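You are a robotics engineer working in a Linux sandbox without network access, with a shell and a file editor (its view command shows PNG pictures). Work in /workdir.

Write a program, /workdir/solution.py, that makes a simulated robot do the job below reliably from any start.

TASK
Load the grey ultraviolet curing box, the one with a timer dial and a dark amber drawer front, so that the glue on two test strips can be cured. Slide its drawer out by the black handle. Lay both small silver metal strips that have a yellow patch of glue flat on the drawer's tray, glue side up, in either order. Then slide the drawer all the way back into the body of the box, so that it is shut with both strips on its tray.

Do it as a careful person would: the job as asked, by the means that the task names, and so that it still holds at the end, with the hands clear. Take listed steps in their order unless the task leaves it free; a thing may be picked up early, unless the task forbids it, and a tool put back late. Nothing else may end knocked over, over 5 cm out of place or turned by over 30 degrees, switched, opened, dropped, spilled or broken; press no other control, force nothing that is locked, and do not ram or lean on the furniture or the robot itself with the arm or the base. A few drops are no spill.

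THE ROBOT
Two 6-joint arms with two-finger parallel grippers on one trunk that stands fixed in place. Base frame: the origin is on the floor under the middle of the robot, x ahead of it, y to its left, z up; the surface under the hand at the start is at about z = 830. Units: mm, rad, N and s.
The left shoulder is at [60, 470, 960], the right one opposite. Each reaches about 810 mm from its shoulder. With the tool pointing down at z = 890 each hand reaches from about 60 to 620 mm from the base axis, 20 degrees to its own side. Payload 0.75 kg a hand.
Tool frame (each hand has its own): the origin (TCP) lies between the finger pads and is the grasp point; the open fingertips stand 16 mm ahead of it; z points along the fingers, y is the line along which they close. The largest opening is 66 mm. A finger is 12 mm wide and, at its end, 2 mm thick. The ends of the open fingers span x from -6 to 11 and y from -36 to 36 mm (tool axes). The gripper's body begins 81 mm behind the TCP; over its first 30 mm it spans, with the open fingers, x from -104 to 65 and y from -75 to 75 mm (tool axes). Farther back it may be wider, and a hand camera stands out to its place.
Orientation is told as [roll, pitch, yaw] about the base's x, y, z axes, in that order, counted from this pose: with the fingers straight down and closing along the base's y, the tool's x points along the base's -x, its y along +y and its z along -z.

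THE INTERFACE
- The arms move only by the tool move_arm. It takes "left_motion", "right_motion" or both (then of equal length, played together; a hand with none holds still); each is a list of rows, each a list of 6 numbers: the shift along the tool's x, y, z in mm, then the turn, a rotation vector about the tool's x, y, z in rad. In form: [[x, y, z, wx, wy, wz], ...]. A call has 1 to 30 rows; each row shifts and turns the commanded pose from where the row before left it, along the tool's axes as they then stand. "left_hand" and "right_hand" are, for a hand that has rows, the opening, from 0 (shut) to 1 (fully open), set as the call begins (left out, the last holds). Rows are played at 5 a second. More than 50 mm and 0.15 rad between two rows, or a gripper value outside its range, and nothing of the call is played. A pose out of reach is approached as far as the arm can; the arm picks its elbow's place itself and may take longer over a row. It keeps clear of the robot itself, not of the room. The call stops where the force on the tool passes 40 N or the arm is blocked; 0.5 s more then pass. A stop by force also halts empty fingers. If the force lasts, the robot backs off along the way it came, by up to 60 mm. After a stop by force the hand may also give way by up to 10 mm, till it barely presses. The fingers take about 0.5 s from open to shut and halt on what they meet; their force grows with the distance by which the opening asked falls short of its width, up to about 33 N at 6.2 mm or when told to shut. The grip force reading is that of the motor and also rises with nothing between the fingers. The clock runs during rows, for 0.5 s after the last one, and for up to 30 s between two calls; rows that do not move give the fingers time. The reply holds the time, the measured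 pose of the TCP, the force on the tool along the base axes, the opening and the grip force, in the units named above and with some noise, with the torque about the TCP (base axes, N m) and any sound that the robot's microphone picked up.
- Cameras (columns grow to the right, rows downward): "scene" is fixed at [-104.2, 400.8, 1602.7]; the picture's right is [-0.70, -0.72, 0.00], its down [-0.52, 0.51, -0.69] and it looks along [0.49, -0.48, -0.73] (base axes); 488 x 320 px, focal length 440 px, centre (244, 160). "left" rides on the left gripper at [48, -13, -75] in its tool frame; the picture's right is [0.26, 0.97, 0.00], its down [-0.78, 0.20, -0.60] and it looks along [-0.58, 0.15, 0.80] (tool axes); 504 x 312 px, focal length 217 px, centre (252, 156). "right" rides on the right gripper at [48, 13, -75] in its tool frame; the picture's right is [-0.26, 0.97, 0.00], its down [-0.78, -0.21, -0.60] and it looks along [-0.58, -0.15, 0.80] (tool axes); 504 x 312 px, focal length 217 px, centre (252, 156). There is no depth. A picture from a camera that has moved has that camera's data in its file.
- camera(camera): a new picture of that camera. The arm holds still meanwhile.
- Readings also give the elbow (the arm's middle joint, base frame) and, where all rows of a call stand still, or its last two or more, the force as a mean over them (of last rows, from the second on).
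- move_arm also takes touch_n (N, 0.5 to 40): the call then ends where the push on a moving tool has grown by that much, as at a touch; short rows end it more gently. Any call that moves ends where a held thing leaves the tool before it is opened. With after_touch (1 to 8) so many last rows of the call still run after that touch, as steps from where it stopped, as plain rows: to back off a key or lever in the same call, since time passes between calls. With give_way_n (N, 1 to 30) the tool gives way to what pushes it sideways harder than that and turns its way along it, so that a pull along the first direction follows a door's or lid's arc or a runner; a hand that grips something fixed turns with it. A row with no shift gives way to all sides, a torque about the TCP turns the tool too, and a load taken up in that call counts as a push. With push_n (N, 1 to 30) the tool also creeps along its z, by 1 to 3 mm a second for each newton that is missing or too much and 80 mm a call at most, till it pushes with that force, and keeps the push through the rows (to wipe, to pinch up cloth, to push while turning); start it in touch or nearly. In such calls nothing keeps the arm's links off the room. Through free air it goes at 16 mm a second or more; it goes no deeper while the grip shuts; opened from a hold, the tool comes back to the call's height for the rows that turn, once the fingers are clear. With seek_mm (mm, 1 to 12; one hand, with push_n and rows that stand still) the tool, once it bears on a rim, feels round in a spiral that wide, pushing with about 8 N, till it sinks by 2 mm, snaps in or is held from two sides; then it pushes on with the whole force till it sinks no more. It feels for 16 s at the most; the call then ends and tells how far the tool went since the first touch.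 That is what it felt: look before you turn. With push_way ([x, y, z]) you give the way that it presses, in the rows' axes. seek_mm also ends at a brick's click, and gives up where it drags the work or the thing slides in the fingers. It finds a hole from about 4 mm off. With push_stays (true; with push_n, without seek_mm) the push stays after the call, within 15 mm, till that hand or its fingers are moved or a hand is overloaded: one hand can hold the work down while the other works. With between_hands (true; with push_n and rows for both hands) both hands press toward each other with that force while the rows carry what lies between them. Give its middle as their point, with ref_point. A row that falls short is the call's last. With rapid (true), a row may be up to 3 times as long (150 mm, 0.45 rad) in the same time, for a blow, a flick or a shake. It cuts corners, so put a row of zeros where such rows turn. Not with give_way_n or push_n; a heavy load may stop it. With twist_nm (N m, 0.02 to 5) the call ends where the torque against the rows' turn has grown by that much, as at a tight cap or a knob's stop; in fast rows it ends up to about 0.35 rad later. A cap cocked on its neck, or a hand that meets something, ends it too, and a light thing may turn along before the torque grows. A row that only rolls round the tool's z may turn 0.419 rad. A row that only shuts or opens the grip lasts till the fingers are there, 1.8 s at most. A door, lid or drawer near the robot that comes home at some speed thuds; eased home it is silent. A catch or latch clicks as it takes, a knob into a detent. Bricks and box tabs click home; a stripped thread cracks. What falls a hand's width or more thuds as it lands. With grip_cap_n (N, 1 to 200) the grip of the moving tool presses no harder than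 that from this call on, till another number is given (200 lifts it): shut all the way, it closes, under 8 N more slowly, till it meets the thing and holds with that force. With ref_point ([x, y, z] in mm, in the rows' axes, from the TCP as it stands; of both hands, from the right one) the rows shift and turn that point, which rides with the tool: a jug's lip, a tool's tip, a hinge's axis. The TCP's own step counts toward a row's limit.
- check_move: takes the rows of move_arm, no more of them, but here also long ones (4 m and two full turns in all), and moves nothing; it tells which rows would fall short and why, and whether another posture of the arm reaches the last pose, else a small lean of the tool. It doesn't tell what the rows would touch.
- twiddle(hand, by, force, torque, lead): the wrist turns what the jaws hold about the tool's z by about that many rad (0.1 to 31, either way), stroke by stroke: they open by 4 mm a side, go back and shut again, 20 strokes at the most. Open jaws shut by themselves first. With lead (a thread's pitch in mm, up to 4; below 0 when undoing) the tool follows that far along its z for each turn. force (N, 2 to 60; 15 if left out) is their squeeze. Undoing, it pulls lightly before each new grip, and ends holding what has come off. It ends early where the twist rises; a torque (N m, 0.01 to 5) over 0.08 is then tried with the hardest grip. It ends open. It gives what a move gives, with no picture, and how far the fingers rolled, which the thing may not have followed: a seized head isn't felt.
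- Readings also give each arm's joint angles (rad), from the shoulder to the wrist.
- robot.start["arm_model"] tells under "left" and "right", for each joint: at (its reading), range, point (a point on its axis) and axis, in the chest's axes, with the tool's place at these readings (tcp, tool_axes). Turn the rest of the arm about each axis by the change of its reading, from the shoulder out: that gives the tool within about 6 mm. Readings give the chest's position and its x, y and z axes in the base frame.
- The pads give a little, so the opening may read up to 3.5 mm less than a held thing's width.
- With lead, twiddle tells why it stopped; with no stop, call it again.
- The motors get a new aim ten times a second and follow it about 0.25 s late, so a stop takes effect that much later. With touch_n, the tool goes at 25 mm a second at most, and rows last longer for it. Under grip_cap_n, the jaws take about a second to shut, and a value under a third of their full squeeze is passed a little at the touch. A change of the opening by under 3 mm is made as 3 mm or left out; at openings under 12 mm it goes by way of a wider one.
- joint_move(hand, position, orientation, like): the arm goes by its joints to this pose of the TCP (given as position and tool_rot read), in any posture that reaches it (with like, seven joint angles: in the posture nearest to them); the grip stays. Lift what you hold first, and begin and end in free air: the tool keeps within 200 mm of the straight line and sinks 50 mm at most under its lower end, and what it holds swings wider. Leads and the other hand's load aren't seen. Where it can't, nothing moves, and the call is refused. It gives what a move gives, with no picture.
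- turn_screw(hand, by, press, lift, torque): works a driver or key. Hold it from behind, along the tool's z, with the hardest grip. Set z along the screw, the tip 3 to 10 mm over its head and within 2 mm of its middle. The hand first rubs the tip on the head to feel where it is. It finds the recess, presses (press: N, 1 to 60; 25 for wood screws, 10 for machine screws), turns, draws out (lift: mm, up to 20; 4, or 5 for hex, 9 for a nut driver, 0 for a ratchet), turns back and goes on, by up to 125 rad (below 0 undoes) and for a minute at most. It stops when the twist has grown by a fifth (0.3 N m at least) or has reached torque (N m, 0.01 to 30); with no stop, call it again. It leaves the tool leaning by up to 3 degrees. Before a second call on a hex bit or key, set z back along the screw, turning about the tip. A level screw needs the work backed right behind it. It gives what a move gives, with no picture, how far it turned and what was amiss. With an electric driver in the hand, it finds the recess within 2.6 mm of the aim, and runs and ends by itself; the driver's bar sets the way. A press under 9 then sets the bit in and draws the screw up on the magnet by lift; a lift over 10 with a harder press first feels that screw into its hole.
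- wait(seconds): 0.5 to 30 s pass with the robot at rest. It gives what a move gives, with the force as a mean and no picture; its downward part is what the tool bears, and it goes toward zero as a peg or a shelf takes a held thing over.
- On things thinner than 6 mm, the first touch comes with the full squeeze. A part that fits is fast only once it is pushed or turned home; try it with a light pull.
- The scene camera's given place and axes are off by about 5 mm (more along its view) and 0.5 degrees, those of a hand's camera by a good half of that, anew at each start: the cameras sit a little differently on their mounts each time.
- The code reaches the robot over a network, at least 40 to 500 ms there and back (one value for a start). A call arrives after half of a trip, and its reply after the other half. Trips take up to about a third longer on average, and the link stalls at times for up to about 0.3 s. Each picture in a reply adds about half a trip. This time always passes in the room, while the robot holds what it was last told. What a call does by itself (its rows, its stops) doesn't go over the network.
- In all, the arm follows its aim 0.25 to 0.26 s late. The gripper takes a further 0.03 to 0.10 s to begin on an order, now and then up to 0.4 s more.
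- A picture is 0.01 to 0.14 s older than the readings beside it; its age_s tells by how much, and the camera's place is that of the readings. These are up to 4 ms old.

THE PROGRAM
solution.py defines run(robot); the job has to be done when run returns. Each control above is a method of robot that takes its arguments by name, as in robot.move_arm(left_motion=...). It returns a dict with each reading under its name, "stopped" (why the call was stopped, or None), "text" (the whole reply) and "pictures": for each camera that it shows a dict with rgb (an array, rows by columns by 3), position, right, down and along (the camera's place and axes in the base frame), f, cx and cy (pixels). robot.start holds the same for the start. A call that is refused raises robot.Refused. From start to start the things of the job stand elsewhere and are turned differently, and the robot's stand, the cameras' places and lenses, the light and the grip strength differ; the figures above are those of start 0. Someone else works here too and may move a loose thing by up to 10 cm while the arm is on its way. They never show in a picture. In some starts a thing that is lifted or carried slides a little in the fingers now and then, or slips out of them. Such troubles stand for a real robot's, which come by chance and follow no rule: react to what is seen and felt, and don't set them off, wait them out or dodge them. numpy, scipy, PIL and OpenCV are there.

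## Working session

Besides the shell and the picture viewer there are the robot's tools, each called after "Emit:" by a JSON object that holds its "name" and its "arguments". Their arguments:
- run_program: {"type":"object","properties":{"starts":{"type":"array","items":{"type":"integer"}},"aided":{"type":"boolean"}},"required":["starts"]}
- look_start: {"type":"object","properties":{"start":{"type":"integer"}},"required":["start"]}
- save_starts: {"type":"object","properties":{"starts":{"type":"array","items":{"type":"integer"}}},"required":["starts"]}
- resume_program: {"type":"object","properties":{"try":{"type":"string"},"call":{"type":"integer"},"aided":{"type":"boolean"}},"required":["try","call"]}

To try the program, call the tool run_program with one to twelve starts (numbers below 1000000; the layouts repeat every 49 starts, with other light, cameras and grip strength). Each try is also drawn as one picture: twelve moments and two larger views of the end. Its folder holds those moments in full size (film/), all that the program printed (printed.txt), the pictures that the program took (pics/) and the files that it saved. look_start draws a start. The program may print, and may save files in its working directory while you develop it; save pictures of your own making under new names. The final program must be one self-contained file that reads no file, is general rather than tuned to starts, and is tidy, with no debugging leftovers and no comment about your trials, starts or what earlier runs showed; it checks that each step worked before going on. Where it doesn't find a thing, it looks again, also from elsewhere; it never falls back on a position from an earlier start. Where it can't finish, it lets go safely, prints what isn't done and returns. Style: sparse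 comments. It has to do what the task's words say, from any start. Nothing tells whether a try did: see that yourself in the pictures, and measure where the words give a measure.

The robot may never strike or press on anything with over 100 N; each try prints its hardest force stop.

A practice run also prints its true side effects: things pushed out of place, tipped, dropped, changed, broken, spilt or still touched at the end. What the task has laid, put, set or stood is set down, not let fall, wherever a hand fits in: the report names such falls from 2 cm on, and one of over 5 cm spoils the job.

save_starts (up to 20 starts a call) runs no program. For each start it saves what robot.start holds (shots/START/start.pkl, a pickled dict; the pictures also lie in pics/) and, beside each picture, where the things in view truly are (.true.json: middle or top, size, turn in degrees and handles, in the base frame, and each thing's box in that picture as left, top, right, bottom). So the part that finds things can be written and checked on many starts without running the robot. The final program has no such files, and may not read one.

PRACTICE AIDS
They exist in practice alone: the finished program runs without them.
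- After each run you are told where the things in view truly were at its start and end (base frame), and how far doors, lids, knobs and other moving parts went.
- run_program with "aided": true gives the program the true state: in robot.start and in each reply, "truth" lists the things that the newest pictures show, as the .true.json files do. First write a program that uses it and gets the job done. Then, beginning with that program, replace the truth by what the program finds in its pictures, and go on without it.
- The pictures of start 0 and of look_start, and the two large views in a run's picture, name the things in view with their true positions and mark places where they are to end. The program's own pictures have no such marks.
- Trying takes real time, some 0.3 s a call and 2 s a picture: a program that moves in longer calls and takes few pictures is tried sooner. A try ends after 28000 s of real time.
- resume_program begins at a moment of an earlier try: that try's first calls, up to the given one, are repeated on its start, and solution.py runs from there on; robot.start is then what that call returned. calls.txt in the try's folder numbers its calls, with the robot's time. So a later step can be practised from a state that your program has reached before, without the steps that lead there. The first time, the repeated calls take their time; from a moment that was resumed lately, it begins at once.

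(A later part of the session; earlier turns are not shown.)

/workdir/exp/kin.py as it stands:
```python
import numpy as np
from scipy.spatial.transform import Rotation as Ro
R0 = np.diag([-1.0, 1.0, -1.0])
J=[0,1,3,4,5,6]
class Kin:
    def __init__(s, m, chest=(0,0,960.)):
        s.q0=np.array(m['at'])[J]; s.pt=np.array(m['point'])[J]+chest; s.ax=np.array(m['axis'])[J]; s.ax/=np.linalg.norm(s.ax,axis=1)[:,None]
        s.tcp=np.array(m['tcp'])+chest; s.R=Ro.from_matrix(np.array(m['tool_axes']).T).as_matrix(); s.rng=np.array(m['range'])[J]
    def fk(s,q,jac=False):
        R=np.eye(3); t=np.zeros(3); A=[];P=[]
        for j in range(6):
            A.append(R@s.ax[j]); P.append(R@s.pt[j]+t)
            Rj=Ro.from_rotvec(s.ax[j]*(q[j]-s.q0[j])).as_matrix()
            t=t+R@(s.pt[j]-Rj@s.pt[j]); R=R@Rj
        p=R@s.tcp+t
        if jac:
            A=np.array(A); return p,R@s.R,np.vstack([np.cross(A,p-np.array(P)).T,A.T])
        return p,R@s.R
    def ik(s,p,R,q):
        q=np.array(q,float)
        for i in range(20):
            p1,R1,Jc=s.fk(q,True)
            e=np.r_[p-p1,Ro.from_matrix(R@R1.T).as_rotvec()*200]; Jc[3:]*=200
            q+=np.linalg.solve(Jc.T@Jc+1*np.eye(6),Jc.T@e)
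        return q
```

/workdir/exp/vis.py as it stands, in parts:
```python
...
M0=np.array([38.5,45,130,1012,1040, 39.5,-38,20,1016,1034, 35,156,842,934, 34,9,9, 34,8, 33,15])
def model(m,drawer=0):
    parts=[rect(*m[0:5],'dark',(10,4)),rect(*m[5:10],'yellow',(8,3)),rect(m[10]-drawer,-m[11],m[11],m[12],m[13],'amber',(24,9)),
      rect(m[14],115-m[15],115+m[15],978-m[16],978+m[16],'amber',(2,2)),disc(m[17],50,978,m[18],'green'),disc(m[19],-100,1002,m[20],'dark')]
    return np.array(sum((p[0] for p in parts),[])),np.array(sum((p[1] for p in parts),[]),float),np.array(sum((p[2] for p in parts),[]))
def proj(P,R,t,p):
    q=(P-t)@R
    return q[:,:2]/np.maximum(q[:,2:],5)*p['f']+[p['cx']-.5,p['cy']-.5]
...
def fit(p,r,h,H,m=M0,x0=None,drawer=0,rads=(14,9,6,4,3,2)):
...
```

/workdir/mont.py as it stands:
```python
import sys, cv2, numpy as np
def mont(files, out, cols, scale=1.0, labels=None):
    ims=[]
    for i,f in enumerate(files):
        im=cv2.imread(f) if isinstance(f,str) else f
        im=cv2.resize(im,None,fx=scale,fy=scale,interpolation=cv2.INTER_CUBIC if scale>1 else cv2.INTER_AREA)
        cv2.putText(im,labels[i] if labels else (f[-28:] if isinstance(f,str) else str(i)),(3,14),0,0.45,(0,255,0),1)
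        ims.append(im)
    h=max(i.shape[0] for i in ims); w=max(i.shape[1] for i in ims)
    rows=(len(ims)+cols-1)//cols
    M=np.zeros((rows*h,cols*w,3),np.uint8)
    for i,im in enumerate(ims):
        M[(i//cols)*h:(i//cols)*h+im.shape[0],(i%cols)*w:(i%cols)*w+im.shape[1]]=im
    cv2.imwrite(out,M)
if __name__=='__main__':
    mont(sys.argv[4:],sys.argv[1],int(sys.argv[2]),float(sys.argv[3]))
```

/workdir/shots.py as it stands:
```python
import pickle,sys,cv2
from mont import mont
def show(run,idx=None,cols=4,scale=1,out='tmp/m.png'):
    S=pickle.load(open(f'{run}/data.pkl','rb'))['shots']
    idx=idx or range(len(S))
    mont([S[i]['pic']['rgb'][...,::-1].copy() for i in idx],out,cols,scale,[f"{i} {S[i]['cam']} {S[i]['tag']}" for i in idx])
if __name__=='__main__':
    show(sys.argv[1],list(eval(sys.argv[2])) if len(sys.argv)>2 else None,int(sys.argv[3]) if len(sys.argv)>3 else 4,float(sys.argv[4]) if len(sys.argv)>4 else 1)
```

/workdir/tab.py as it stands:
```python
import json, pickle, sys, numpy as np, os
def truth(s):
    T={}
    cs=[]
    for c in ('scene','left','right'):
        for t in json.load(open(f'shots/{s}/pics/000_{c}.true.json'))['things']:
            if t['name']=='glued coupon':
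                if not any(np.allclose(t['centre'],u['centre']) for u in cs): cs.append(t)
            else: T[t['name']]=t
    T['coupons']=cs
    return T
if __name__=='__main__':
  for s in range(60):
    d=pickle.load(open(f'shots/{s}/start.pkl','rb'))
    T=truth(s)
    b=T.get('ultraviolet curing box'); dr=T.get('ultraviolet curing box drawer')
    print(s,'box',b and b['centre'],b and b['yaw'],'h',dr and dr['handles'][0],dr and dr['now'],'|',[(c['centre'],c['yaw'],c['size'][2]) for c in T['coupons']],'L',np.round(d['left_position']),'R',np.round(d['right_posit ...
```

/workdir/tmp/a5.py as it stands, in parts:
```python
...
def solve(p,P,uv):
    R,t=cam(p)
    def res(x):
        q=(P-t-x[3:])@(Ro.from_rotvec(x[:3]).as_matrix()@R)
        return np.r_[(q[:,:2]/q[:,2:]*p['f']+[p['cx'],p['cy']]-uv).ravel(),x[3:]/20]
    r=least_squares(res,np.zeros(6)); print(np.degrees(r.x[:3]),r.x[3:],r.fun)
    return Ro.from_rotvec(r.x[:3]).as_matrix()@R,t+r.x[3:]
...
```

View /workdir/tmp/m.png

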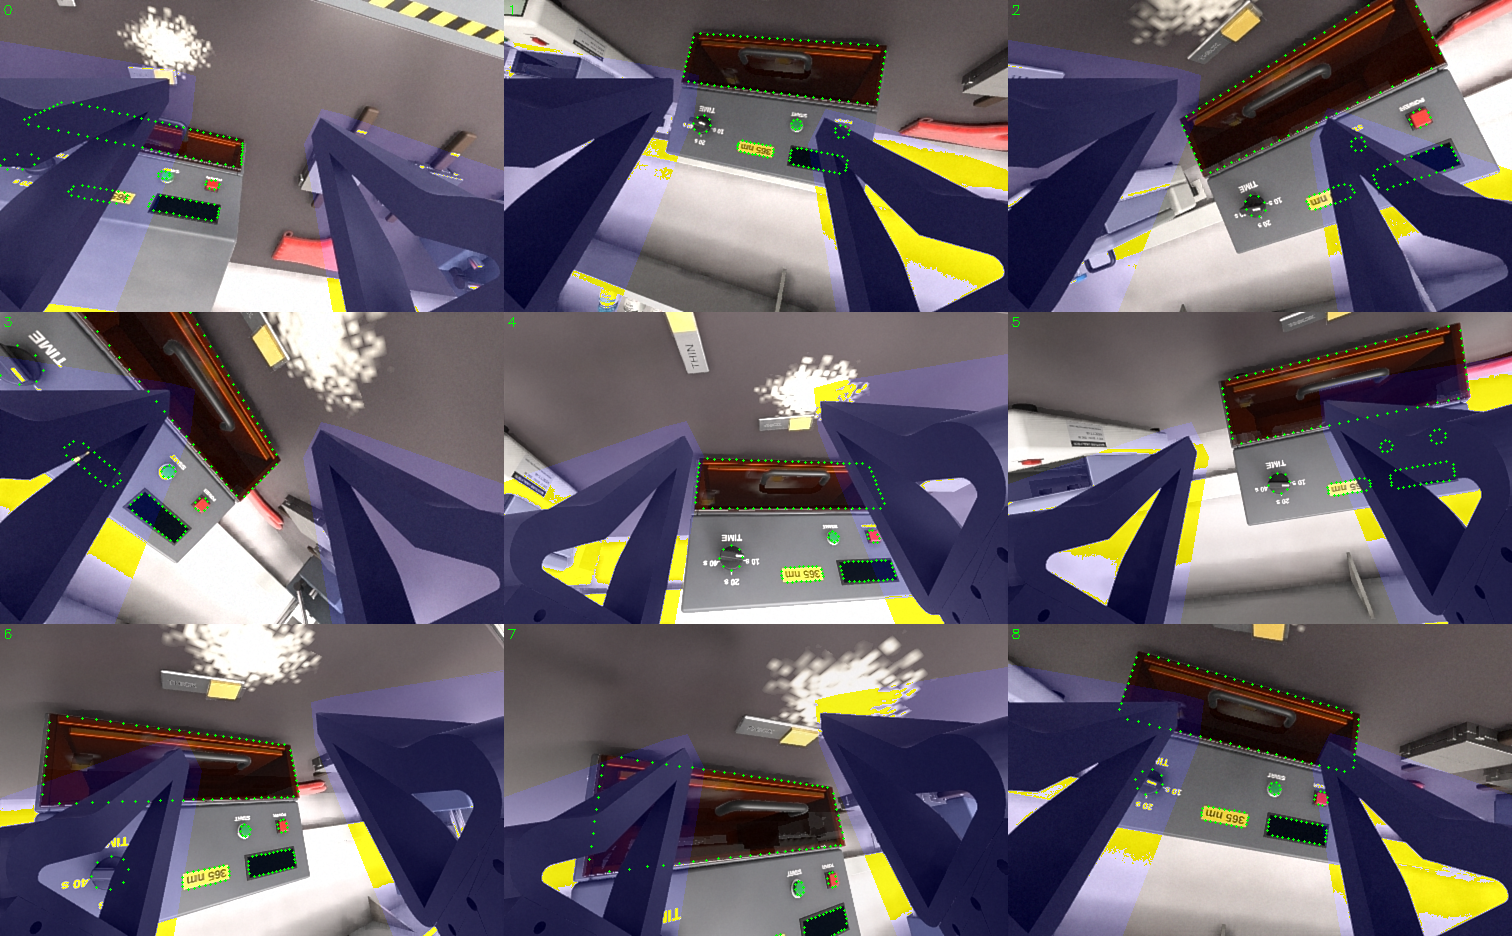

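```bash
cd /workdir; cat > tmp/a9.py <<'E'
import pickle,sys
sys.path[:0]=['.','exp']
from vis import *
from kin import *
np.set_printoptions(precision=1,suppress=True,linewidth=170)
L,X,m=pickle.load(open('tmp/fit0.pkl','rb')); H=np.array([460,150,0.])
st=pickle.load(open('runs/006_start0/data.pkl','rb'))['start']
for h in ('left','right'):
    K=Kin(st['arm_model'][h]); V=[]
    for s,x in zip(L,X):
        if s['cam']!=h: continue
        f=fit(s['pic'],s['read'],h,H,m,x,rads=(2,)); f['ok'][np.where(f['ok'])[0][abs(f['res'])>1]]=False
        q=np.array(s['read'][h+'_joint angles'])[J]; p,R,Jc=K.fk(q,True)
        # gravity levers
        pw=p-200*R[:,2]; Jw=np.cross(Jc[3:].T,pw-p)+Jc[:3].T
        g=np.array([0,Jw[1,2]/300,Jw[2,2]/300,(Jc[2,3])/200,Jc[2,4]/200,-(np.cross(R[:,2],R[:,0]))[2]])*-1
        V.append((s,f,Jc,g,R,p))
    for mode in ('off','off+mount','off+mount+grav','off+mount+grav+sign'):
        def pose(v,Jc,g,R,p,f):
            dq=v[:6]+(v[12:18]*g if 'grav' in mode else 0)+(v[18:24]*np.tanh(g*10) if 'sign' in mode else 0)
            tw=Jc@dq; dR=Ro.from_rotvec(tw[3:]).as_matrix()
            mt=v[6:12]*('mount' in mode)
            return dR@Ro.from_rotvec(R@mt[:3]).as_matrix()@f['R'], p-H+tw[:3]+dR@(f['t']+H-p+R@mt[3:])
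        def res(v):
            o=[v[:6]/.05,v[6:9]/.006,v[9:12]/2.5,v[12:24]/.02]
            for s,f,Jc,g,R,p in V:
                ok=f['ok']; Rc,t=pose(v,Jc,g,R,p,f)
                o.append(np.sum((proj(f['P'][ok],Rc,t,s['pic'])-f['u'][ok])*f['n'][ok],1))
            return np.concatenate(o)
        o=least_squares(res,np.zeros(24),x_scale='jac'); v=o.x
        print(h,mode,'rms %.2f'%np.sqrt(np.mean(o.fun**2)),'off',np.degrees(v[:6]),'mount',np.degrees(v[6:9]),v[9:12],'grav',np.degrees(v[12:18]),np.degrees(v[18:]))
        if mode in('off+mount','off+mount+grav+sign'):
          for s,f,Jc,g,R,p in V:
            Rc,t=pose(v,Jc,g,R,p,f); x=f['x']
            print('    ',np.degrees(Ro.from_matrix(Ro.from_rotvec(x[:3]).as_matrix()@f['R']@Rc.T).as_rotvec()),f['t']+x[3:]-t,g)
E
python3 tmp/a9.py
```

```text
left off rms 2.57 off [-0.1 -0.4  0.   1.3 -1.4 -0.6] mount [0. 0. 0.] [0. 0. 0.] grav [0. 0. 0. 0. 0. 0.] [0. 0. 0. 0. 0. 0.]
left off+mount rms 0.74 off [ 0.1 -0.2  0.3  1.6 -1.5 -0.9] mount [-0.5 -0.1 -0.1] [-5.1  2.9 -0.4] grav [0. 0. 0. 0. 0. 0.] [0. 0. 0. 0. 0. 0.]
     [1.2 4.1 1.3] [28.4 -7.2  0.3] [-0.  1.  1. -0. -0.  0.]
     [-0.4  1.5 -0.2] [1.9 2.1 8.2] [-0.   1.2  1.   0.3  0.1 -0. ]
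     [-0.1  1.6  0.1] [ 1.8 -0.8  9.1] [-0.   1.1  0.9  0.6 -0.1  0. ]
     [-0.2  1.  -0.4] [3.  2.4 7.4] [-0.   0.7  1.   0.6  0.1  0. ]
     [ 0.2  0.5 -0.3] [1.  1.6 3.8] [-0.   0.5  0.9 -0.1  0.6 -0. ]
     [ 0.   0.2 -0. ] [-1.4 -1.1  0.5] [-0.   1.1  0.7  0.6 -0.6  0. ]
     [ 0.1 -0.2 -0.6] [-0.3  2.9 -1.4] [-0.   1.1  0.8  0.6 -0.4  0.6]
     [ 0.1  0.1 -0.4] [-0.6  1.5  0.6] [-0.   1.1  0.8  0.6 -0.4  0.8]
     [-0.1 -0.3 -0.2] [-0.6  0.5 -1.4] [-0.   1.1  0.8  0.6 -0.4 -0. ]
     [-0.4  0.9  0. ] [-1.3 -0.5  5.9] [-0.   1.1  0.8  0.6 -0.4 -0.6]
     [ 0.3 -0.1  1.1] [ 0.  -7.1 -0.4] [-0.   1.1  0.8  0.6 -0.4 -0.7]
     [-0.1  0.5 -0.2] [0.2 1.8 2.9] [-0.   1.1  0.9  0.6 -0.1  0. ]
     [ 0.   0.4 -0.3] [0.1 1.4 2.1] [-0.   1.1  0.8  0.7 -0.3  0.8]
     [ 0.2  0.5 -0.4] [1.5 2.3 1.1] [-0.   1.2  0.8  0.6 -0.3  0.8]
left off+mount+grav rms 0.56 off [ 0.1 -1.2  0.6  1.5 -1.5 -0.7] mount [-0.3 -0.   0.1] [-4.4  4.1 -0.5] grav [ 0.   0.8  0.  -0.2  0.1 -0.2] [0. 0. 0. 0. 0. 0.]
left off+mount+grav+sign rms 0.54 off [ 0.1 -1.1  0.3  1.4 -1.5 -0.7] mount [-0.3 -0.   0.1] [-4.5  4.1 -0.7] grav [-0.   0.8  0.2 -0.2  0.4  0.5] [-0.  -0.2  0.1  0.1 -0.1 -0.6]
     [1.3 4.1 1.3] [29.8 -9.   0.6] [-0.  1.  1. -0. -0.  0.]
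     [-0.3  1.6 -0. ] [2.9 0.1 9.1] [-0.   1.2  1.   0.3  0.1 -0. ]
     [-0.1  1.7  0.5] [ 2.5 -3.1  9.8] [-0.   1.1  0.9  0.6 -0.1  0. ]
     [ 0.1  1.2 -0.1] [ 3.4 -0.3  7.2] [-0.   0.7  1.   0.6  0.1  0. ]
     [ 0.3  0.7 -0. ] [ 2.5 -0.5  3.7] [-0.   0.5  0.9 -0.1  0.6 -0. ]
     [0.1 0.2 0.5] [-0.6 -2.8  0.9] [-0.   1.1  0.7  0.6 -0.6  0. ]
     [-0.1 -0.3 -0.1] [-0.1  0.7 -1.8] [-0.   1.1  0.8  0.6 -0.4  0.6]
     [-0.1 -0.1 -0.1] [-0.9  0.1 -0.4] [-0.   1.1  0.8  0.6 -0.4  0.8]
     [-0.  -0.2  0.2] [ 0.3 -1.4 -0.9] [-0.   1.1  0.8  0.6 -0.4 -0. ]
     [-0.2  1.2  0.2] [ 0.  -1.5  6.8] [-0.   1.1  0.8  0.6 -0.4 -0.6]
     [0.4 0.2 1.3] [ 1.4 -7.8  0.5] [-0.   1.1  0.8  0.6 -0.4 -0.7]
     [-0.1  0.6  0.1] [ 1.  -0.4  3.8] [-0.   1.1  0.9  0.6 -0.1  0. ]
     [-0.2  0.3 -0. ] [-0.3 -0.   1.1] [-0.   1.1  0.8  0.7 -0.3  0.8]
     [-0.1  0.2 -0.1] [1.5 1.1 0.6] [-0.   1.2  0.8  0.6 -0.3  0.8]
right off rms 0.67 off [ 1.  -0.4  0.2 -2.2  0.5 -1. ] mount [0. 0. 0.] [0. 0. 0.] grav [0. 0. 0. 0. 0. 0.] [0. 0. 0. 0. 0. 0.]
right off+mount rms 0.47 off [ 0.8  0.2 -0.3 -2.2  0.7 -1.1] mount [-0.3  0.1  0. ] [-0.9  0.6 -4.3] grav [0. 0. 0. 0. 0. 0.] [0. 0. 0. 0. 0. 0.]
     [-0.3  1.5 -0.3] [4.8 3.2 8.8] [-0.   1.4  1.   0.6  0.2  0. ]
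     [-0.2  1.5  0.1] [3.4 0.9 9.2] [-0.   1.7  1.   0.3  0.2 -0. ]
     [-0.1  0.9  0.2] [ 2.1 -1.3  4.4] [-0.   1.2  0.9  0.2  0.5 -0. ]
     [ 0.1  0.5 -0.1] [0.7 0.6 2.6] [-0.   1.3  0.8  0.5 -0.2 -0. ]
     [-0.  -0.2 -0.2] [ 0.1  1.7 -1.4] [-0.   1.7  1.   0.8 -0.2 -0. ]
     [0.1 1.  0.3] [ 2.4 -1.2  5.3] [-0.   1.6  0.9  0.6  0.1 -0.5]
     [-0.4  0.4 -1. ] [-0.5  6.2  2.4] [-0.   1.6  0.9  0.6  0.1  0.5]
     [0.  0.7 0.1] [ 1.5 -0.3  3.6] [-0.   1.7  1.   0.3  0.4  0. ]
     [-0.3  0.9 -0.6] [1.1 3.8 4.2] [-0.   1.5  1.   0.2  0.4 -0. ]
     [0.  0.7 0.2] [ 0.9 -0.2  2.7] [-0.   1.6  0.9  0.2  0.5  0. ]
     [-0.   0.1  0.5] [ 1.5 -2.7  0.4] [-0.   1.6  0.9  0.2  0.5  0. ]
     [ 0.  -0.4 -0.2] [ 0.1  1.5 -2.1] [-0.   1.5  0.9  0.4  0.1 -0. ]
     [-0.5  1.8 -0.2] [ 6.3  3.2 10.7] [-0.   1.4  1.   0.6  0.2 -0. ]
right off+mount+grav rms 0.45 off [ 0.8  0.3  0.  -2.2  0.8 -1.1] mount [-0.3  0.  -0.1] [-0.8  0.1 -3.9] grav [-0.  -0.1 -0.5  0.2  0.3 -0.2] [0. 0. 0. 0. 0. 0.]
right off+mount+grav+sign rms 0.44 off [ 0.8  0.2  0.  -1.3  0.8 -1.1] mount [-0.3  0.1 -0.1] [-1.1  0.3 -3.8] grav [-0.  -0.1 -0.4  0.2  0.4  0.3] [ 0.   0.   0.  -0.9 -0.1 -0.3]
     [-0.4  1.4 -0.3] [4.6 3.2 8.6] [-0.   1.4  1.   0.6  0.2  0. ]
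     [-0.3  1.5  0. ] [3.4 1.  8.9] [-0.   1.7  1.   0.3  0.2 -0. ]
     [-0.   0.9  0.2] [ 1.8 -1.3  4.5] [-0.   1.2  0.9  0.2  0.5 -0. ]
     [ 0.1  0.5 -0.1] [0.3 0.6 2.6] [-0.   1.3  0.8  0.5 -0.2 -0. ]
     [-0.1 -0.3 -0.2] [ 0.1  1.9 -1.7] [-0.   1.7  1.   0.8 -0.2 -0. ]
     [-0.1  0.9  0.4] [ 2.3 -1.6  5.1] [-0.   1.6  0.9  0.6  0.1 -0.5]
     [-0.3  0.4 -1.1] [-0.6  6.4  2.4] [-0.   1.6  0.9  0.6  0.1  0.5]
     [0.  0.7 0.1] [ 1.3 -0.4  3.3] [-0.   1.7  1.   0.3  0.4  0. ]
     [-0.3  0.8 -0.7] [1.1 3.8 4. ] [-0.   1.5  1.   0.2  0.4 -0. ]
     [0.  0.6 0.2] [ 0.8 -0.2  2.5] [-0.   1.6  0.9  0.2  0.5  0. ]
     [-0.   0.1  0.5] [ 1.4 -2.8  0.3] [-0.   1.6  0.9  0.2  0.5  0. ]
     [ 0.  -0.4 -0.2] [-0.1  1.5 -2.2] [-0.   1.5  0.9  0.4  0.1 -0. ]
     [-0.5  1.7 -0.2] [ 6.1  3.3 10.4] [-0.   1.4  1.   0.6  0.2 -0. ]
```

```bash
cd /workdir; cat > tmp/a10.py <<'E'
import pickle,sys
sys.path[:0]=['.','exp']
from vis import *
from kin import *
np.set_printoptions(precision=1,suppress=True,linewidth=170)
L,X,m=pickle.load(open('tmp/fit0.pkl','rb')); H=np.array([460,150,0.])
st=pickle.load(open('runs/006_start0/data.pkl','rb'))['start']
K={h:Kin(st['arm_model'][h]) for h in ('left','right')}
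V=[]
for s,x in zip(L,X):
    h=s['cam']
    f=fit(s['pic'],s['read'],h,H,m,x,rads=(3,))
    q=np.array(s['read'][h+'_joint angles'])[J]; p,R,Jc=K[h].fk(q,True)
    pw=p-200*R[:,2]; Jw=np.cross(Jc[3:].T,pw-p)+Jc[:3].T
    g=np.array([0,Jw[1,2]/300,Jw[2,2]/300,(Jc[2,3])/200,Jc[2,4]/200,-(np.cross(R[:,2],R[:,0]))[2]])*-1
    V.append((s,f,Jc,g,R,p,int(h=='right')))
nm=len(m)
def pose(v,i):
    s,f,Jc,g,R,p,a=V[i]; w=v[nm+12*a:][:12]
    dq=w[:6]+v[nm+24+6*i:][:6]
    tw=Jc@dq; dR=Ro.from_rotvec(tw[3:]).as_matrix(); mt=w[6:]
    return dR@Ro.from_rotvec(R@mt[:3]).as_matrix()@f['R'], p-H+tw[:3]+dR@(f['t']+H-p+R@mt[3:])
def res(v):
    P=model(v[:nm])[0]
    o=[(v[:nm]-M0)/np.array([1,9,9,9,9,.2,9,9,9,9,3,3,9,9,1,3,3,1,3,9,9])*.3]
    for a in (0,1):
        w=v[nm+12*a:][:12]; o+=[w[:6]/.05*.3,w[6:9]/.006*.3,w[9:]/2.5*.3]
    o.append((v[nm+24:].reshape(-1,6)/np.radians([.15,.15,.15,.5,.5,.5])).ravel()*.5)
    for i,(s,f,*_) in enumerate(V):
        ok=f['ok']; Rc,t=pose(v,i)
        o.append(np.sum((proj(P[ok],Rc,t,s['pic'])-f['u'][ok])*f['n'][ok],1))
    return np.concatenate(o)
v=np.r_[m,np.zeros(24+6*len(V))]
v=least_squares(res,v,x_scale='jac',max_nfev=8).x
o=least_squares(res,v,x_scale='jac',loss='soft_l1',f_scale=.5,max_nfev=15); v=o.x
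print(v[:nm],np.median(abs(o.fun)))
for a in (0,1):
    w=v[nm+12*a:][:12]; print(np.degrees(w[:9]),w[9:])
for i,x in enumerate(V): print(x[-1],np.degrees(v[nm+24+6*i:][:6]),x[3],np.degrees(x[0]['read'][x[0]['cam']+'_joint angles'])[J].round())
pickle.dump((v[:nm],[pose(v,i) for i in range(len(V))]),open('tmp/fit1.pkl','wb'))
E
python3 tmp/a10.py
```

```text
[  36.9   50.5  129.4 1012.6 1037.6   38.9  -33.5   23.5 1016.1 1034.    29.5  152.8  846.6  935.3   35.1    9.1    8.9   34.5    7.6   34.8   15.1] 0.20543057408753373
[-0.2 -0.1  0.2  1.6 -1.6 -1.  -0.3 -0.1  0. ] [-3.8  3.1 -2.2]
[ 0.3  0.8 -1.2 -1.7  1.  -1.8 -0.7  0.  -0.1] [ 0.1  1.9 -8.9]
0 [ 0.   0.2  0.  -0.1  0.7  0.1] [-0.  1.  1. -0. -0.  0.] [ 37.  -8.  84.   0. 104.  37.]
0 [-0.1 -0.1 -0.   0.6  0.2 -0.2] [-0.   1.2  1.   0.3  0.1 -0. ] [ 68.  -1. 105. -20.  69.  74.]
0 [-0.  -0.1 -0.1  0.3  0.  -0.1] [-0.   1.1  0.9  0.6 -0.1  0. ] [ 80.  -1. 115. -49.  67. 101.]
0 [-0.1 -0.2 -0.1  0.1 -0.1 -0.3] [-0.   0.7  1.   0.6  0.1  0. ] [ 75. -24. 129. -52.  54.  79.]
0 [ 0.1  0.1 -0.1  0.   0.2 -0.3] [-0.   0.5  0.9 -0.1  0.6 -0. ] [ 28. -36. 147.  26.  21. -32.]
0 [ 0.1  0.  -0.  -0.  -0.   0.1] [-0.   1.1  0.7  0.6 -0.6  0. ] [ 85.  10. 125. -71.  67. 130.]
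0 [-0.   0.1  0.2 -0.5 -0.1  0.3] [-0.   1.1  0.8  0.6 -0.4  0.6] [ 75.   7. 121. -68.  58.  72.]
0 [ 0.1  0.   0.1 -0.2 -0.1  0.1] [-0.   1.1  0.8  0.6 -0.4  0.8] [ 75.   7. 121. -68.  58.  27.]
0 [-0.   0.1  0.  -0.2 -0.   0.3] [-0.   1.1  0.8  0.6 -0.4 -0. ] [ 75.   7. 121. -68.  59. 118.]
0 [ 0.1 -0.2 -0.1  0.4 -0.   0.1] [-0.   1.1  0.8  0.6 -0.4 -0.6] [ 75.   7. 122. -68.  58. 162.]
0 [-0.   0.  -0.   0.1 -0.   0.1] [-0.   1.1  0.8  0.6 -0.4 -0.7] [ 75.   7. 121. -67.  58. 175.]
1 [-0.2 -0.  -0.1  0.1  0.  -0.1] [-0.   1.4  1.   0.6  0.2  0. ] [ 81.  14.  85. -44.  63.  75.]
1 [-0.  -0.2 -0.1  0.1  0.5 -0.1] [-0.   1.7  1.   0.3  0.2 -0. ] [ 75.  34.  54. -16.  81.  56.]
1 [ 0.1 -0.   0.1  0.4  0.2 -0.2] [-0.   1.2  0.9  0.2  0.5 -0. ] [ 65.   3. 110. -31.  27.  42.]
1 [-0.   0.  -0.  -0.  -0.3  0.2] [-0.   1.3  0.8  0.5 -0.2 -0. ] [ 79.  17. 106. -74.  40. 103.]
1 [-0.  -0.  -0.  -0.3  0.   0.4] [-0.   1.7  1.   0.8 -0.2 -0. ] [ 84.  40.  67. -57.  76. 101.]
1 [-0.1 -0.2 -0.   0.  -0.2 -0.2] [-0.   1.6  0.9  0.6  0.1 -0.5] [ 79.  29.  81. -48.  55.  37.]
1 [ 0.1  0.1 -0.   0.3  0.1 -0. ] [-0.   1.6  0.9  0.6  0.1  0.5] [ 79.  29.  81. -48.  54. 129.]
1 [ 0.  -0.   0.   0.1 -0.  -0.1] [-0.   1.7  1.   0.3  0.4  0. ] [ 73.  35.  68. -29.  46.  47.]
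1 [ 0.   0.2 -0.  -0.1  0.   0.3] [-0.   1.5  1.   0.2  0.4 -0. ] [ 63.  19.  71. -12.  63.  26.]
1 [ 0.1  0.1 -0.   0.  -0.1 -0.1] [-0.   1.6  0.9  0.2  0.5  0. ] [ 64.  28.  80. -21.  35.  33.]
1 [ 0.1  0.1  0.3 -0.4 -0.4 -0. ] [-0.   1.6  0.9  0.2  0.5  0. ] [ 63.  33.  79. -18.  35.  30.]
1 [ 0.1 -0.   0.2 -0.2  0.1  0.4] [-0.   1.5  0.9  0.4  0.1 -0. ] [ 76.  27.  91. -40.  52.  84.]
1 [-0.2 -0.  -0.1  0.1  0.1 -0.3] [-0.   1.4  1.   0.6  0.2 -0. ] [ 81.  14.  85. -44.  64.  75.]
0 [-0.1 -0.1  0.1  0.1  0.  -0.1] [-0.   1.1  0.9  0.6 -0.1  0. ] [ 71.   1. 112. -50.  61.  94.]
0 [ 0.1 -0.   0.  -0.1 -0.1  0. ] [-0.   1.1  0.8  0.7 -0.3  0.8] [ 75.   5. 120. -66.  60.  23.]
0 [-0.1  0.1  0.1 -0.3 -0.3 -0.1] [-0.   1.2  0.8  0.6 -0.3  0.8] [ 61.  15. 114. -75.  48.  24.]
```

```bash
cd /workdir
cat > tmp/a11.py <<'E'
import pickle,sys
sys.path[:0]=['.','exp']
from vis import *
from mont import mont
L,X,m=pickle.load(open('tmp/fit0.pkl','rb')); m,PO=pickle.load(open('tmp/fit1.pkl','rb')); H=np.array([460,150,0.])
ims=[]
for i,c,yaw,z in [(0,(413,126),101,837.5),(1,(413,126),101,837.5),(18,(413,126),101,837.5),(20,(413,126),101,837.5),(21,(413,126),101,834),(9,(413,126),101,837.5),(12,(303,-1),-169,835),(22,(303,-1),-169,835),(7,(303,-1),-169,834)]:
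    R,t=PO[i]; p=L[i]['pic']
    U,V=np.meshgrid(np.arange(-60,60,.2),np.arange(30,-30,-.2))
    P=Ro.from_euler('z',yaw,degrees=True).apply(np.c_[U.ravel(),V.ravel(),U.ravel()*0])+[*c,z]-H
    u=proj(P,R,t,p).astype(np.float32).reshape(*U.shape,2)
    im=cv2.remap(p['rgb'][...,::-1],u[...,0],u[...,1],cv2.INTER_CUBIC)
    cv2.rectangle(im,(100,88),(500,212),(0,255,0),1)
    for x in range(100,501,50): cv2.line(im,(x,215),(x,230),(0,255,0))
    ims.append(im)
mont(ims,'tmp/m.png',3,1)
E
python3 tmp/a11.py
```

```text
(no output)
```

View /workdir/tmp/m.png

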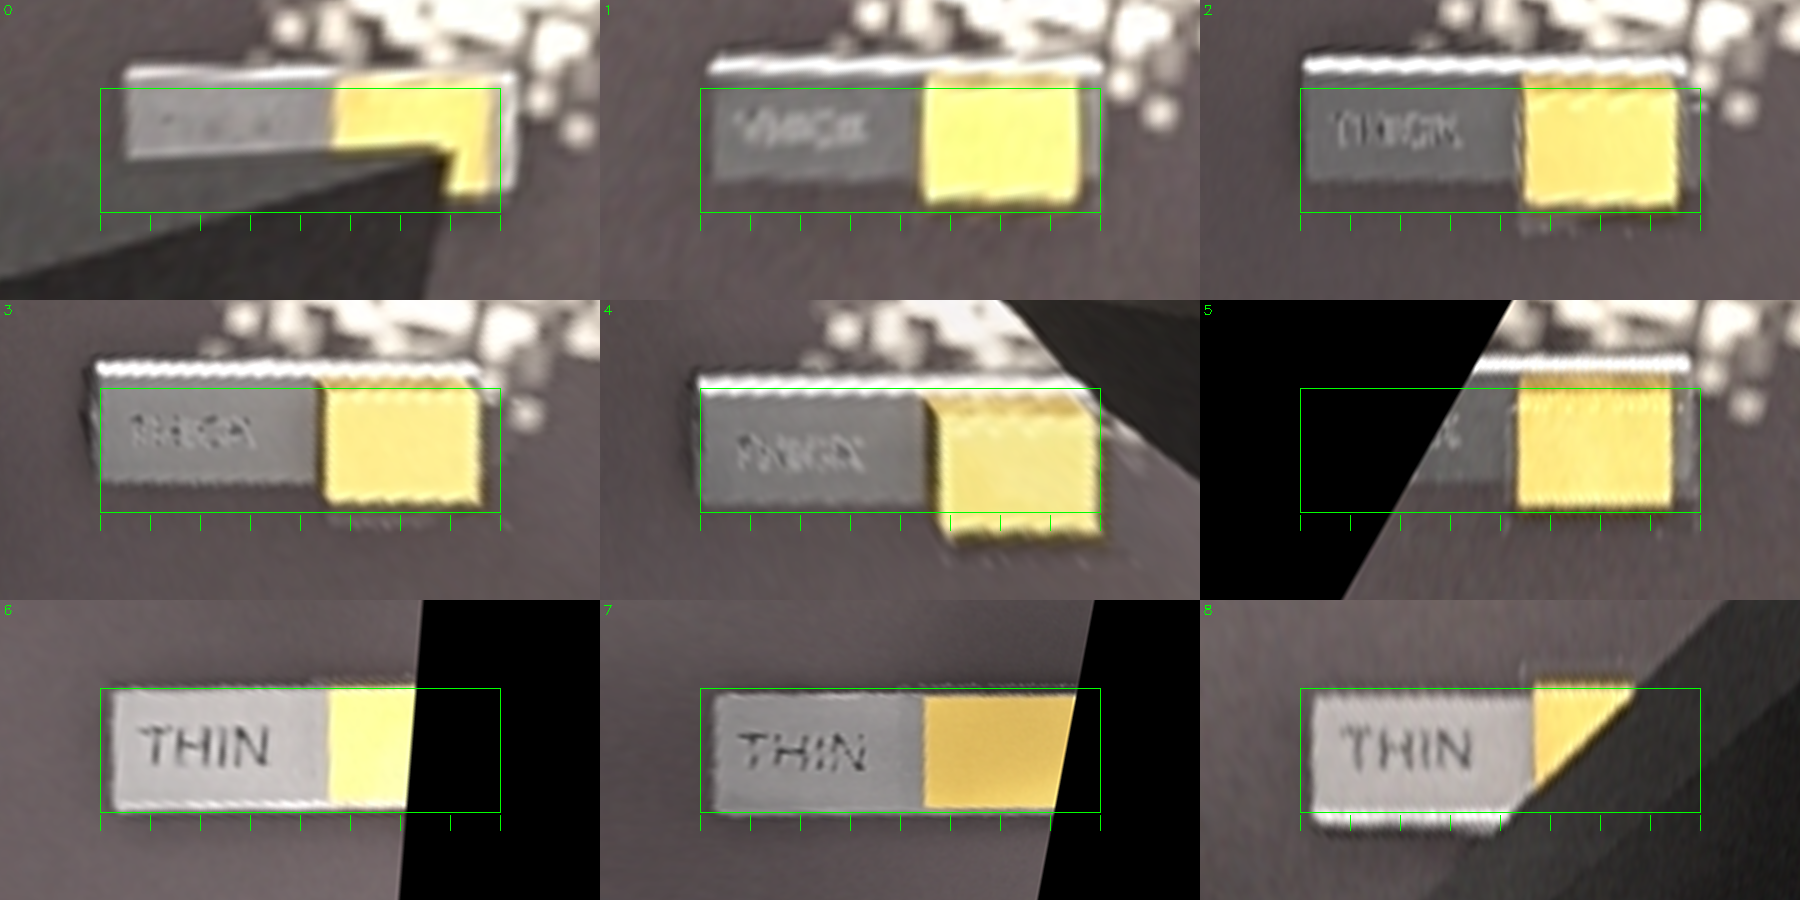

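```bash
cd /workdir; cat > tmp/a12.py <<'E'
import pickle,sys
sys.path[:0]=['.','exp']
from vis import *
from mont import mont
np.set_printoptions(precision=1,suppress=True,linewidth=170)
Rc=Ro.from_matrix([[0.258,-0.775,-0.577],[0.966,0.207,0.155],[0,-0.597,0.802]]).as_matrix(); c0=np.array([48,-13,-75.]); print(np.round(Rc,4).tolist())
p=dict(f=217.2,cx=252,cy=156)
pics=[]
for s in range(60):
    d=pickle.load(open(f'shots/{s}/start.pkl','rb'))
    pics+=[(d['pictures']['left']['rgb'],d['left_width'],2*s),(d['pictures']['right']['rgb'][:,::-1],d['right_width'],2*s+1)]
for run in ('005','006'):
  for s in pickle.load(open(f'runs/{run}_start0/data.pkl','rb'))['shots']:
    if s['cam']=='left' and 40<s['read']['left_width']<50: pics.append((s['pic']['rgb'],s['read']['left_width'],0))
def bp(x,y,z):
    d=Rc@[(x-252)/217.2,(y-156)/217.2,1]; c=c0+[-3.8,3.1,-2]; return c+d*(z-c[2])/d[2]
# vertices: E1 end, A, B, E3 end  (near finger, far finger)
V0=np.array([[bp(60,78.5,-20),bp(169.5,79.5,13),bp(170,98.5,16),bp(60,284,-45)],[bp(420,172,-25),bp(320.5,117.5,13),bp(311,135.5,16),bp(343,285,-40)]])
V0[0,:,1]+=33; V0[1,:,1]-=33; print(V0)
def pts(V,w):
    P=[];T=[]
    for k,s in ((0,-1),(1,1)):
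        for j,n in ((0,10),(1,3),(2,14)):
            a,b=V[k,j],V[k,j+1]
            for t in (np.arange(n)+1)/(n+1): P.append(a+t*(b-a)+[0,s*w/2,0]); T.append((b-a)*s/np.linalg.norm(b-a))
    return np.array(P),np.array(T)
def meas(rgb,P,T,t,rad):
    im=np.log(cv2.GaussianBlur(rgb.astype(np.float32).sum(2),(0,0),.7)+40)
    u=proj(P,Rc,t,p); d=proj(P+T,Rc,t,p)-u; d/=np.linalg.norm(d,axis=1)[:,None]; n=np.c_[-d[:,1],d[:,0]]
    s=np.arange(-rad-1,rad+1.01,.5); U=u[:,None]+n[:,None]*s[None,:,None]
    prof=sum(map_coordinates(im,(U+o*d[:,None]).transpose(2,0,1)[::-1],order=1,mode='nearest') for o in (-2,0,2))/3
    g=prof[:,4:]-prof[:,:-4]; s=s[2:-2]; g=g*np.clip((np.log(260)-prof[:,:-4])*3,0,1)
    k=np.clip(np.argmax(g,1),1,len(s)-2); i=np.arange(len(k)); a,b,c=g[i,k-1],g[i,k],g[i,k+1]
    off=s[k]+.5*np.clip(.5*(a-c)/np.minimum(a-2*b+c,-1e-6),-1,1)
    return b>.12,u+n*off[:,None],n
V=V0.copy(); D=np.zeros((120,3))
from scipy.sparse import lil_matrix
for it,rad in enumerate((22,14,8,4,3,2)):
    M=[meas(rgb,*pts(V,w),c0+D[i],rad) for rgb,w,i in pics]
    def res(v,sp=False):
        V=v[:24].reshape(2,4,3); D=v[24:].reshape(-1,3); o=[(V-V0).ravel()/(8 if it>1 else 1)*(.5 if it>1 else 5),(V[0]*[1,-1,1]-V[1])[1:3].ravel()*2,D.ravel()/3*.3,D.mean(0)*30]
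        c={}
        for (rgb,w,i),(ok,u,n) in zip(pics,M):
            if w not in c: c[w]=pts(V,w)[0]
            o.append(np.sum((proj(c[w][ok],Rc,c0+D[i],p)-u[ok])*n[ok],1))
        return np.concatenate(o)
    v=np.r_[V.ravel(),D.ravel()]
    for k in range(4):
        r=res(v); Jm=np.array([(res(v+e*.01)-r)/.01 for e in np.eye(len(v))]).T
        w=1/(1+(r/(rad/5))**2); w[:24+6+360+3]=1
        v=v-np.linalg.solve(Jm.T@(Jm*w[:,None]),Jm.T@(w*r))
    V=v[:24].reshape(2,4,3); D=v[24:].reshape(-1,3)
    print(rad,np.median(abs(r[393:])),np.mean(abs(r[393:])<1),D.std(0),D[0],D[1],D[::2].mean(0),D[1::2].mean(0))
print(V.round(1).tolist()); print(np.sort([m[0].sum() for m in M])[:20]); print(abs(D).max(0))
ims=[]
for rgb,w,i in pics[8:14]:
    im=(255*(rgb[...,::-1]/255.)**.7).astype(np.uint8).copy()
    for u in proj(pts(V,w)[0],Rc,c0+D[i],p): cv2.circle(im,tuple(np.round(u).astype(int).tolist()),1,(0,255,0),-1)
    ims.append(im)
mont(ims,'tmp/m.png',3,1)
E
time python3 tmp/a12.py
```

```text
[[0.2583, -0.7749, -0.5769], [0.9661, 0.207, 0.1545], [-0.0003, -0.5972, 0.8021]]
[[[ 14.5 -20.3 -20. ]
  [  8.5  -2.3  13. ]
  [ -1.2  -2.6  16. ]
  [-45.4 -17.9 -45. ]]

 [[ 14.4  20.  -25. ]
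  [  8.7  -1.   13. ]
  [ -2.8   0.2  16. ]
  [-32.7  13.5 -40. ]]]
22 0.6124356708736733 0.6279458155501948 [2.8 1.8 8.5] [-3.5  4.3  0.9] [ 1.6 -1.5 -2.1] [ 0.7 -0.   1.3] [-0.3 -0.4 -1.2]
14 0.32508344347400087 0.8204318062137967 [3.2 1.9 7.2] [-3.4  4.2  0.7] [ 1.4 -1.5 -3.9] [ 0.8 -0.1  1.1] [-0.4 -0.4 -1. ]
8 0.16571497170753757 0.9613920609026645 [2.3 1.6 3.6] [-4.5  4.5  2. ] [ 0.8 -1.1 -4.8] [ 0.3  0.1 -0.1] [-0.3 -0.1  0.1]
4 0.15584601153203126 0.9665263579875727 [2.3 1.6 3.7] [-4.5  4.5  2.2] [ 0.9 -1.1 -4.8] [ 0.3  0.1 -0.1] [-0.3 -0.1  0.1]
3 0.1366767238746222 0.9773449920508744 [2.3 1.6 3.7] [-4.5  4.6  1.9] [ 0.9 -1.2 -4.8] [ 0.3  0.1 -0.1] [-0.3 -0.1  0.1]
2 0.12902856787507883 0.9822187862388867 [2.3 1.6 3.7] [-4.5  4.6  1.8] [ 0.9 -1.2 -4.8] [ 0.3  0.1 -0.1] [-0.3 -0.1  0.1]
[[[17.9, -2.1, -24.8], [8.5, -0.2, 14.7], [-1.1, -0.0, 14.4], [-25.8, -6.7, -57.5]], [[16.7, 4.0, -27.1], [8.5, -0.2, 14.8], [-1.0, -0.2, 14.6], [-23.1, 6.2, -44.4]]]
[ 4  9 12 18 18 19 19 20 20 21 23 23 24 25 26 28 29 30 31 31]
[10.2  4.6 13.4]
real	0m38.182s
user	0m40.612s
sys	0m0.305s
```

View /workdir/tmp/m.png

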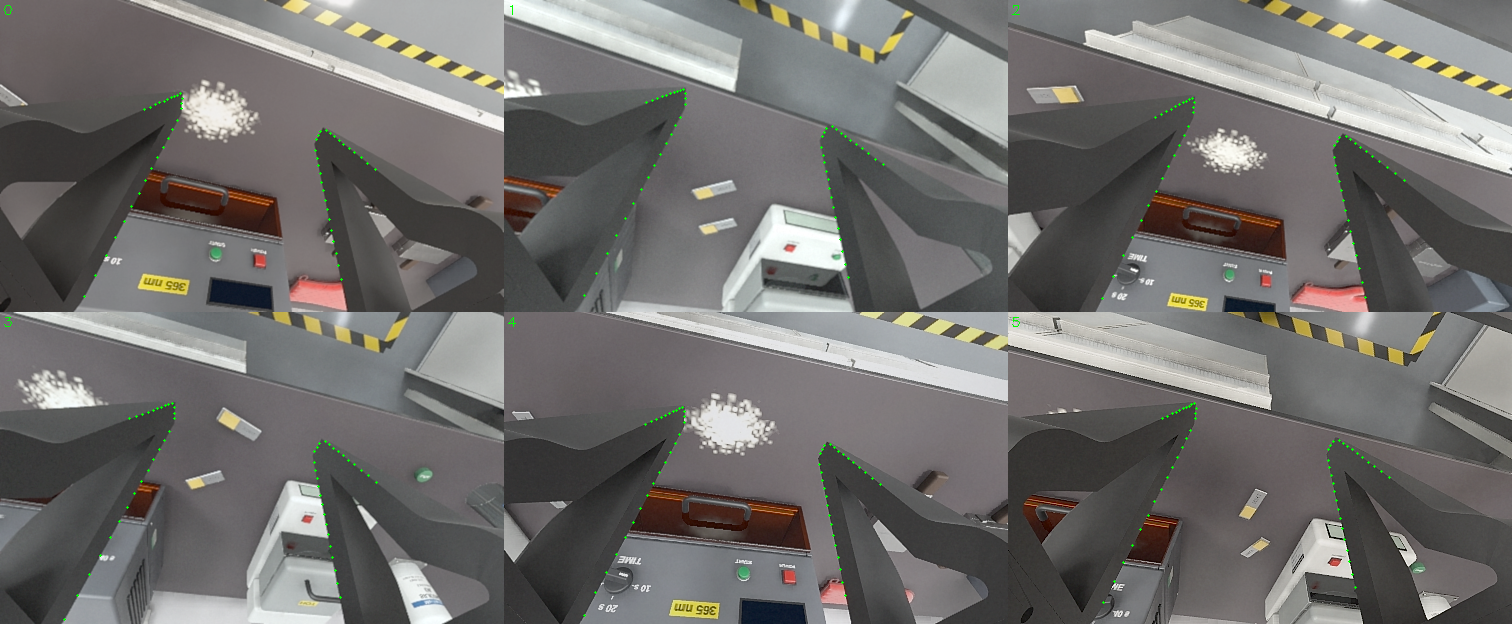

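```bash
cd /workdir; python3 - <<'E'
s=open('tmp/a12.py').read()
s=s.replace("ims=[]\nfor rgb,w,i in pics[8:14]:","""Vfix=V.copy(); Dfix=D.copy(); good=[(m[0].sum()>35) for m in M]
pics=[p_ for p_,g in zip(pics,good) if g]
e=np.array([15,-22,-20.])
for rad in (8,5,3,2):
    V[0,0]=e; M=[meas(rgb,*[a[:10] for a in pts(V,w)],c0+D[i],rad) for rgb,w,i in pics]
    def r2(x):
        V[0,0]=[x[0],x[1],-20]
        return np.concatenate([np.sum((proj(pts(V,w)[0][:10][ok],Rc,c0+D[i],p)-u[ok])*n[ok],1) for (rgb,w,i),(ok,u,n) in zip(pics,M)])
    o=least_squares(r2,e[:2],loss='cauchy',f_scale=.6); e=np.r_[o.x,-20]; print(e,np.median(abs(o.fun)),len(o.fun),len(pics))
V[0,0]=e
ims=[]
for rgb,w,i in pics[8:14]:""")
open('tmp/a12b.py','w').write(s)
E
python3 tmp/a12b.py | tail -4
```

```text
[ 15.5  22.  -20. ] 0.3907109205104974 231 95
[ 16.   22.4 -20. ] 3.39356664551972 25 95
[ 17.5  20.  -20. ] 1.443504888068404 15 95
[ 17.7  19.4 -20. ] 1.312360879563851 12 95
```

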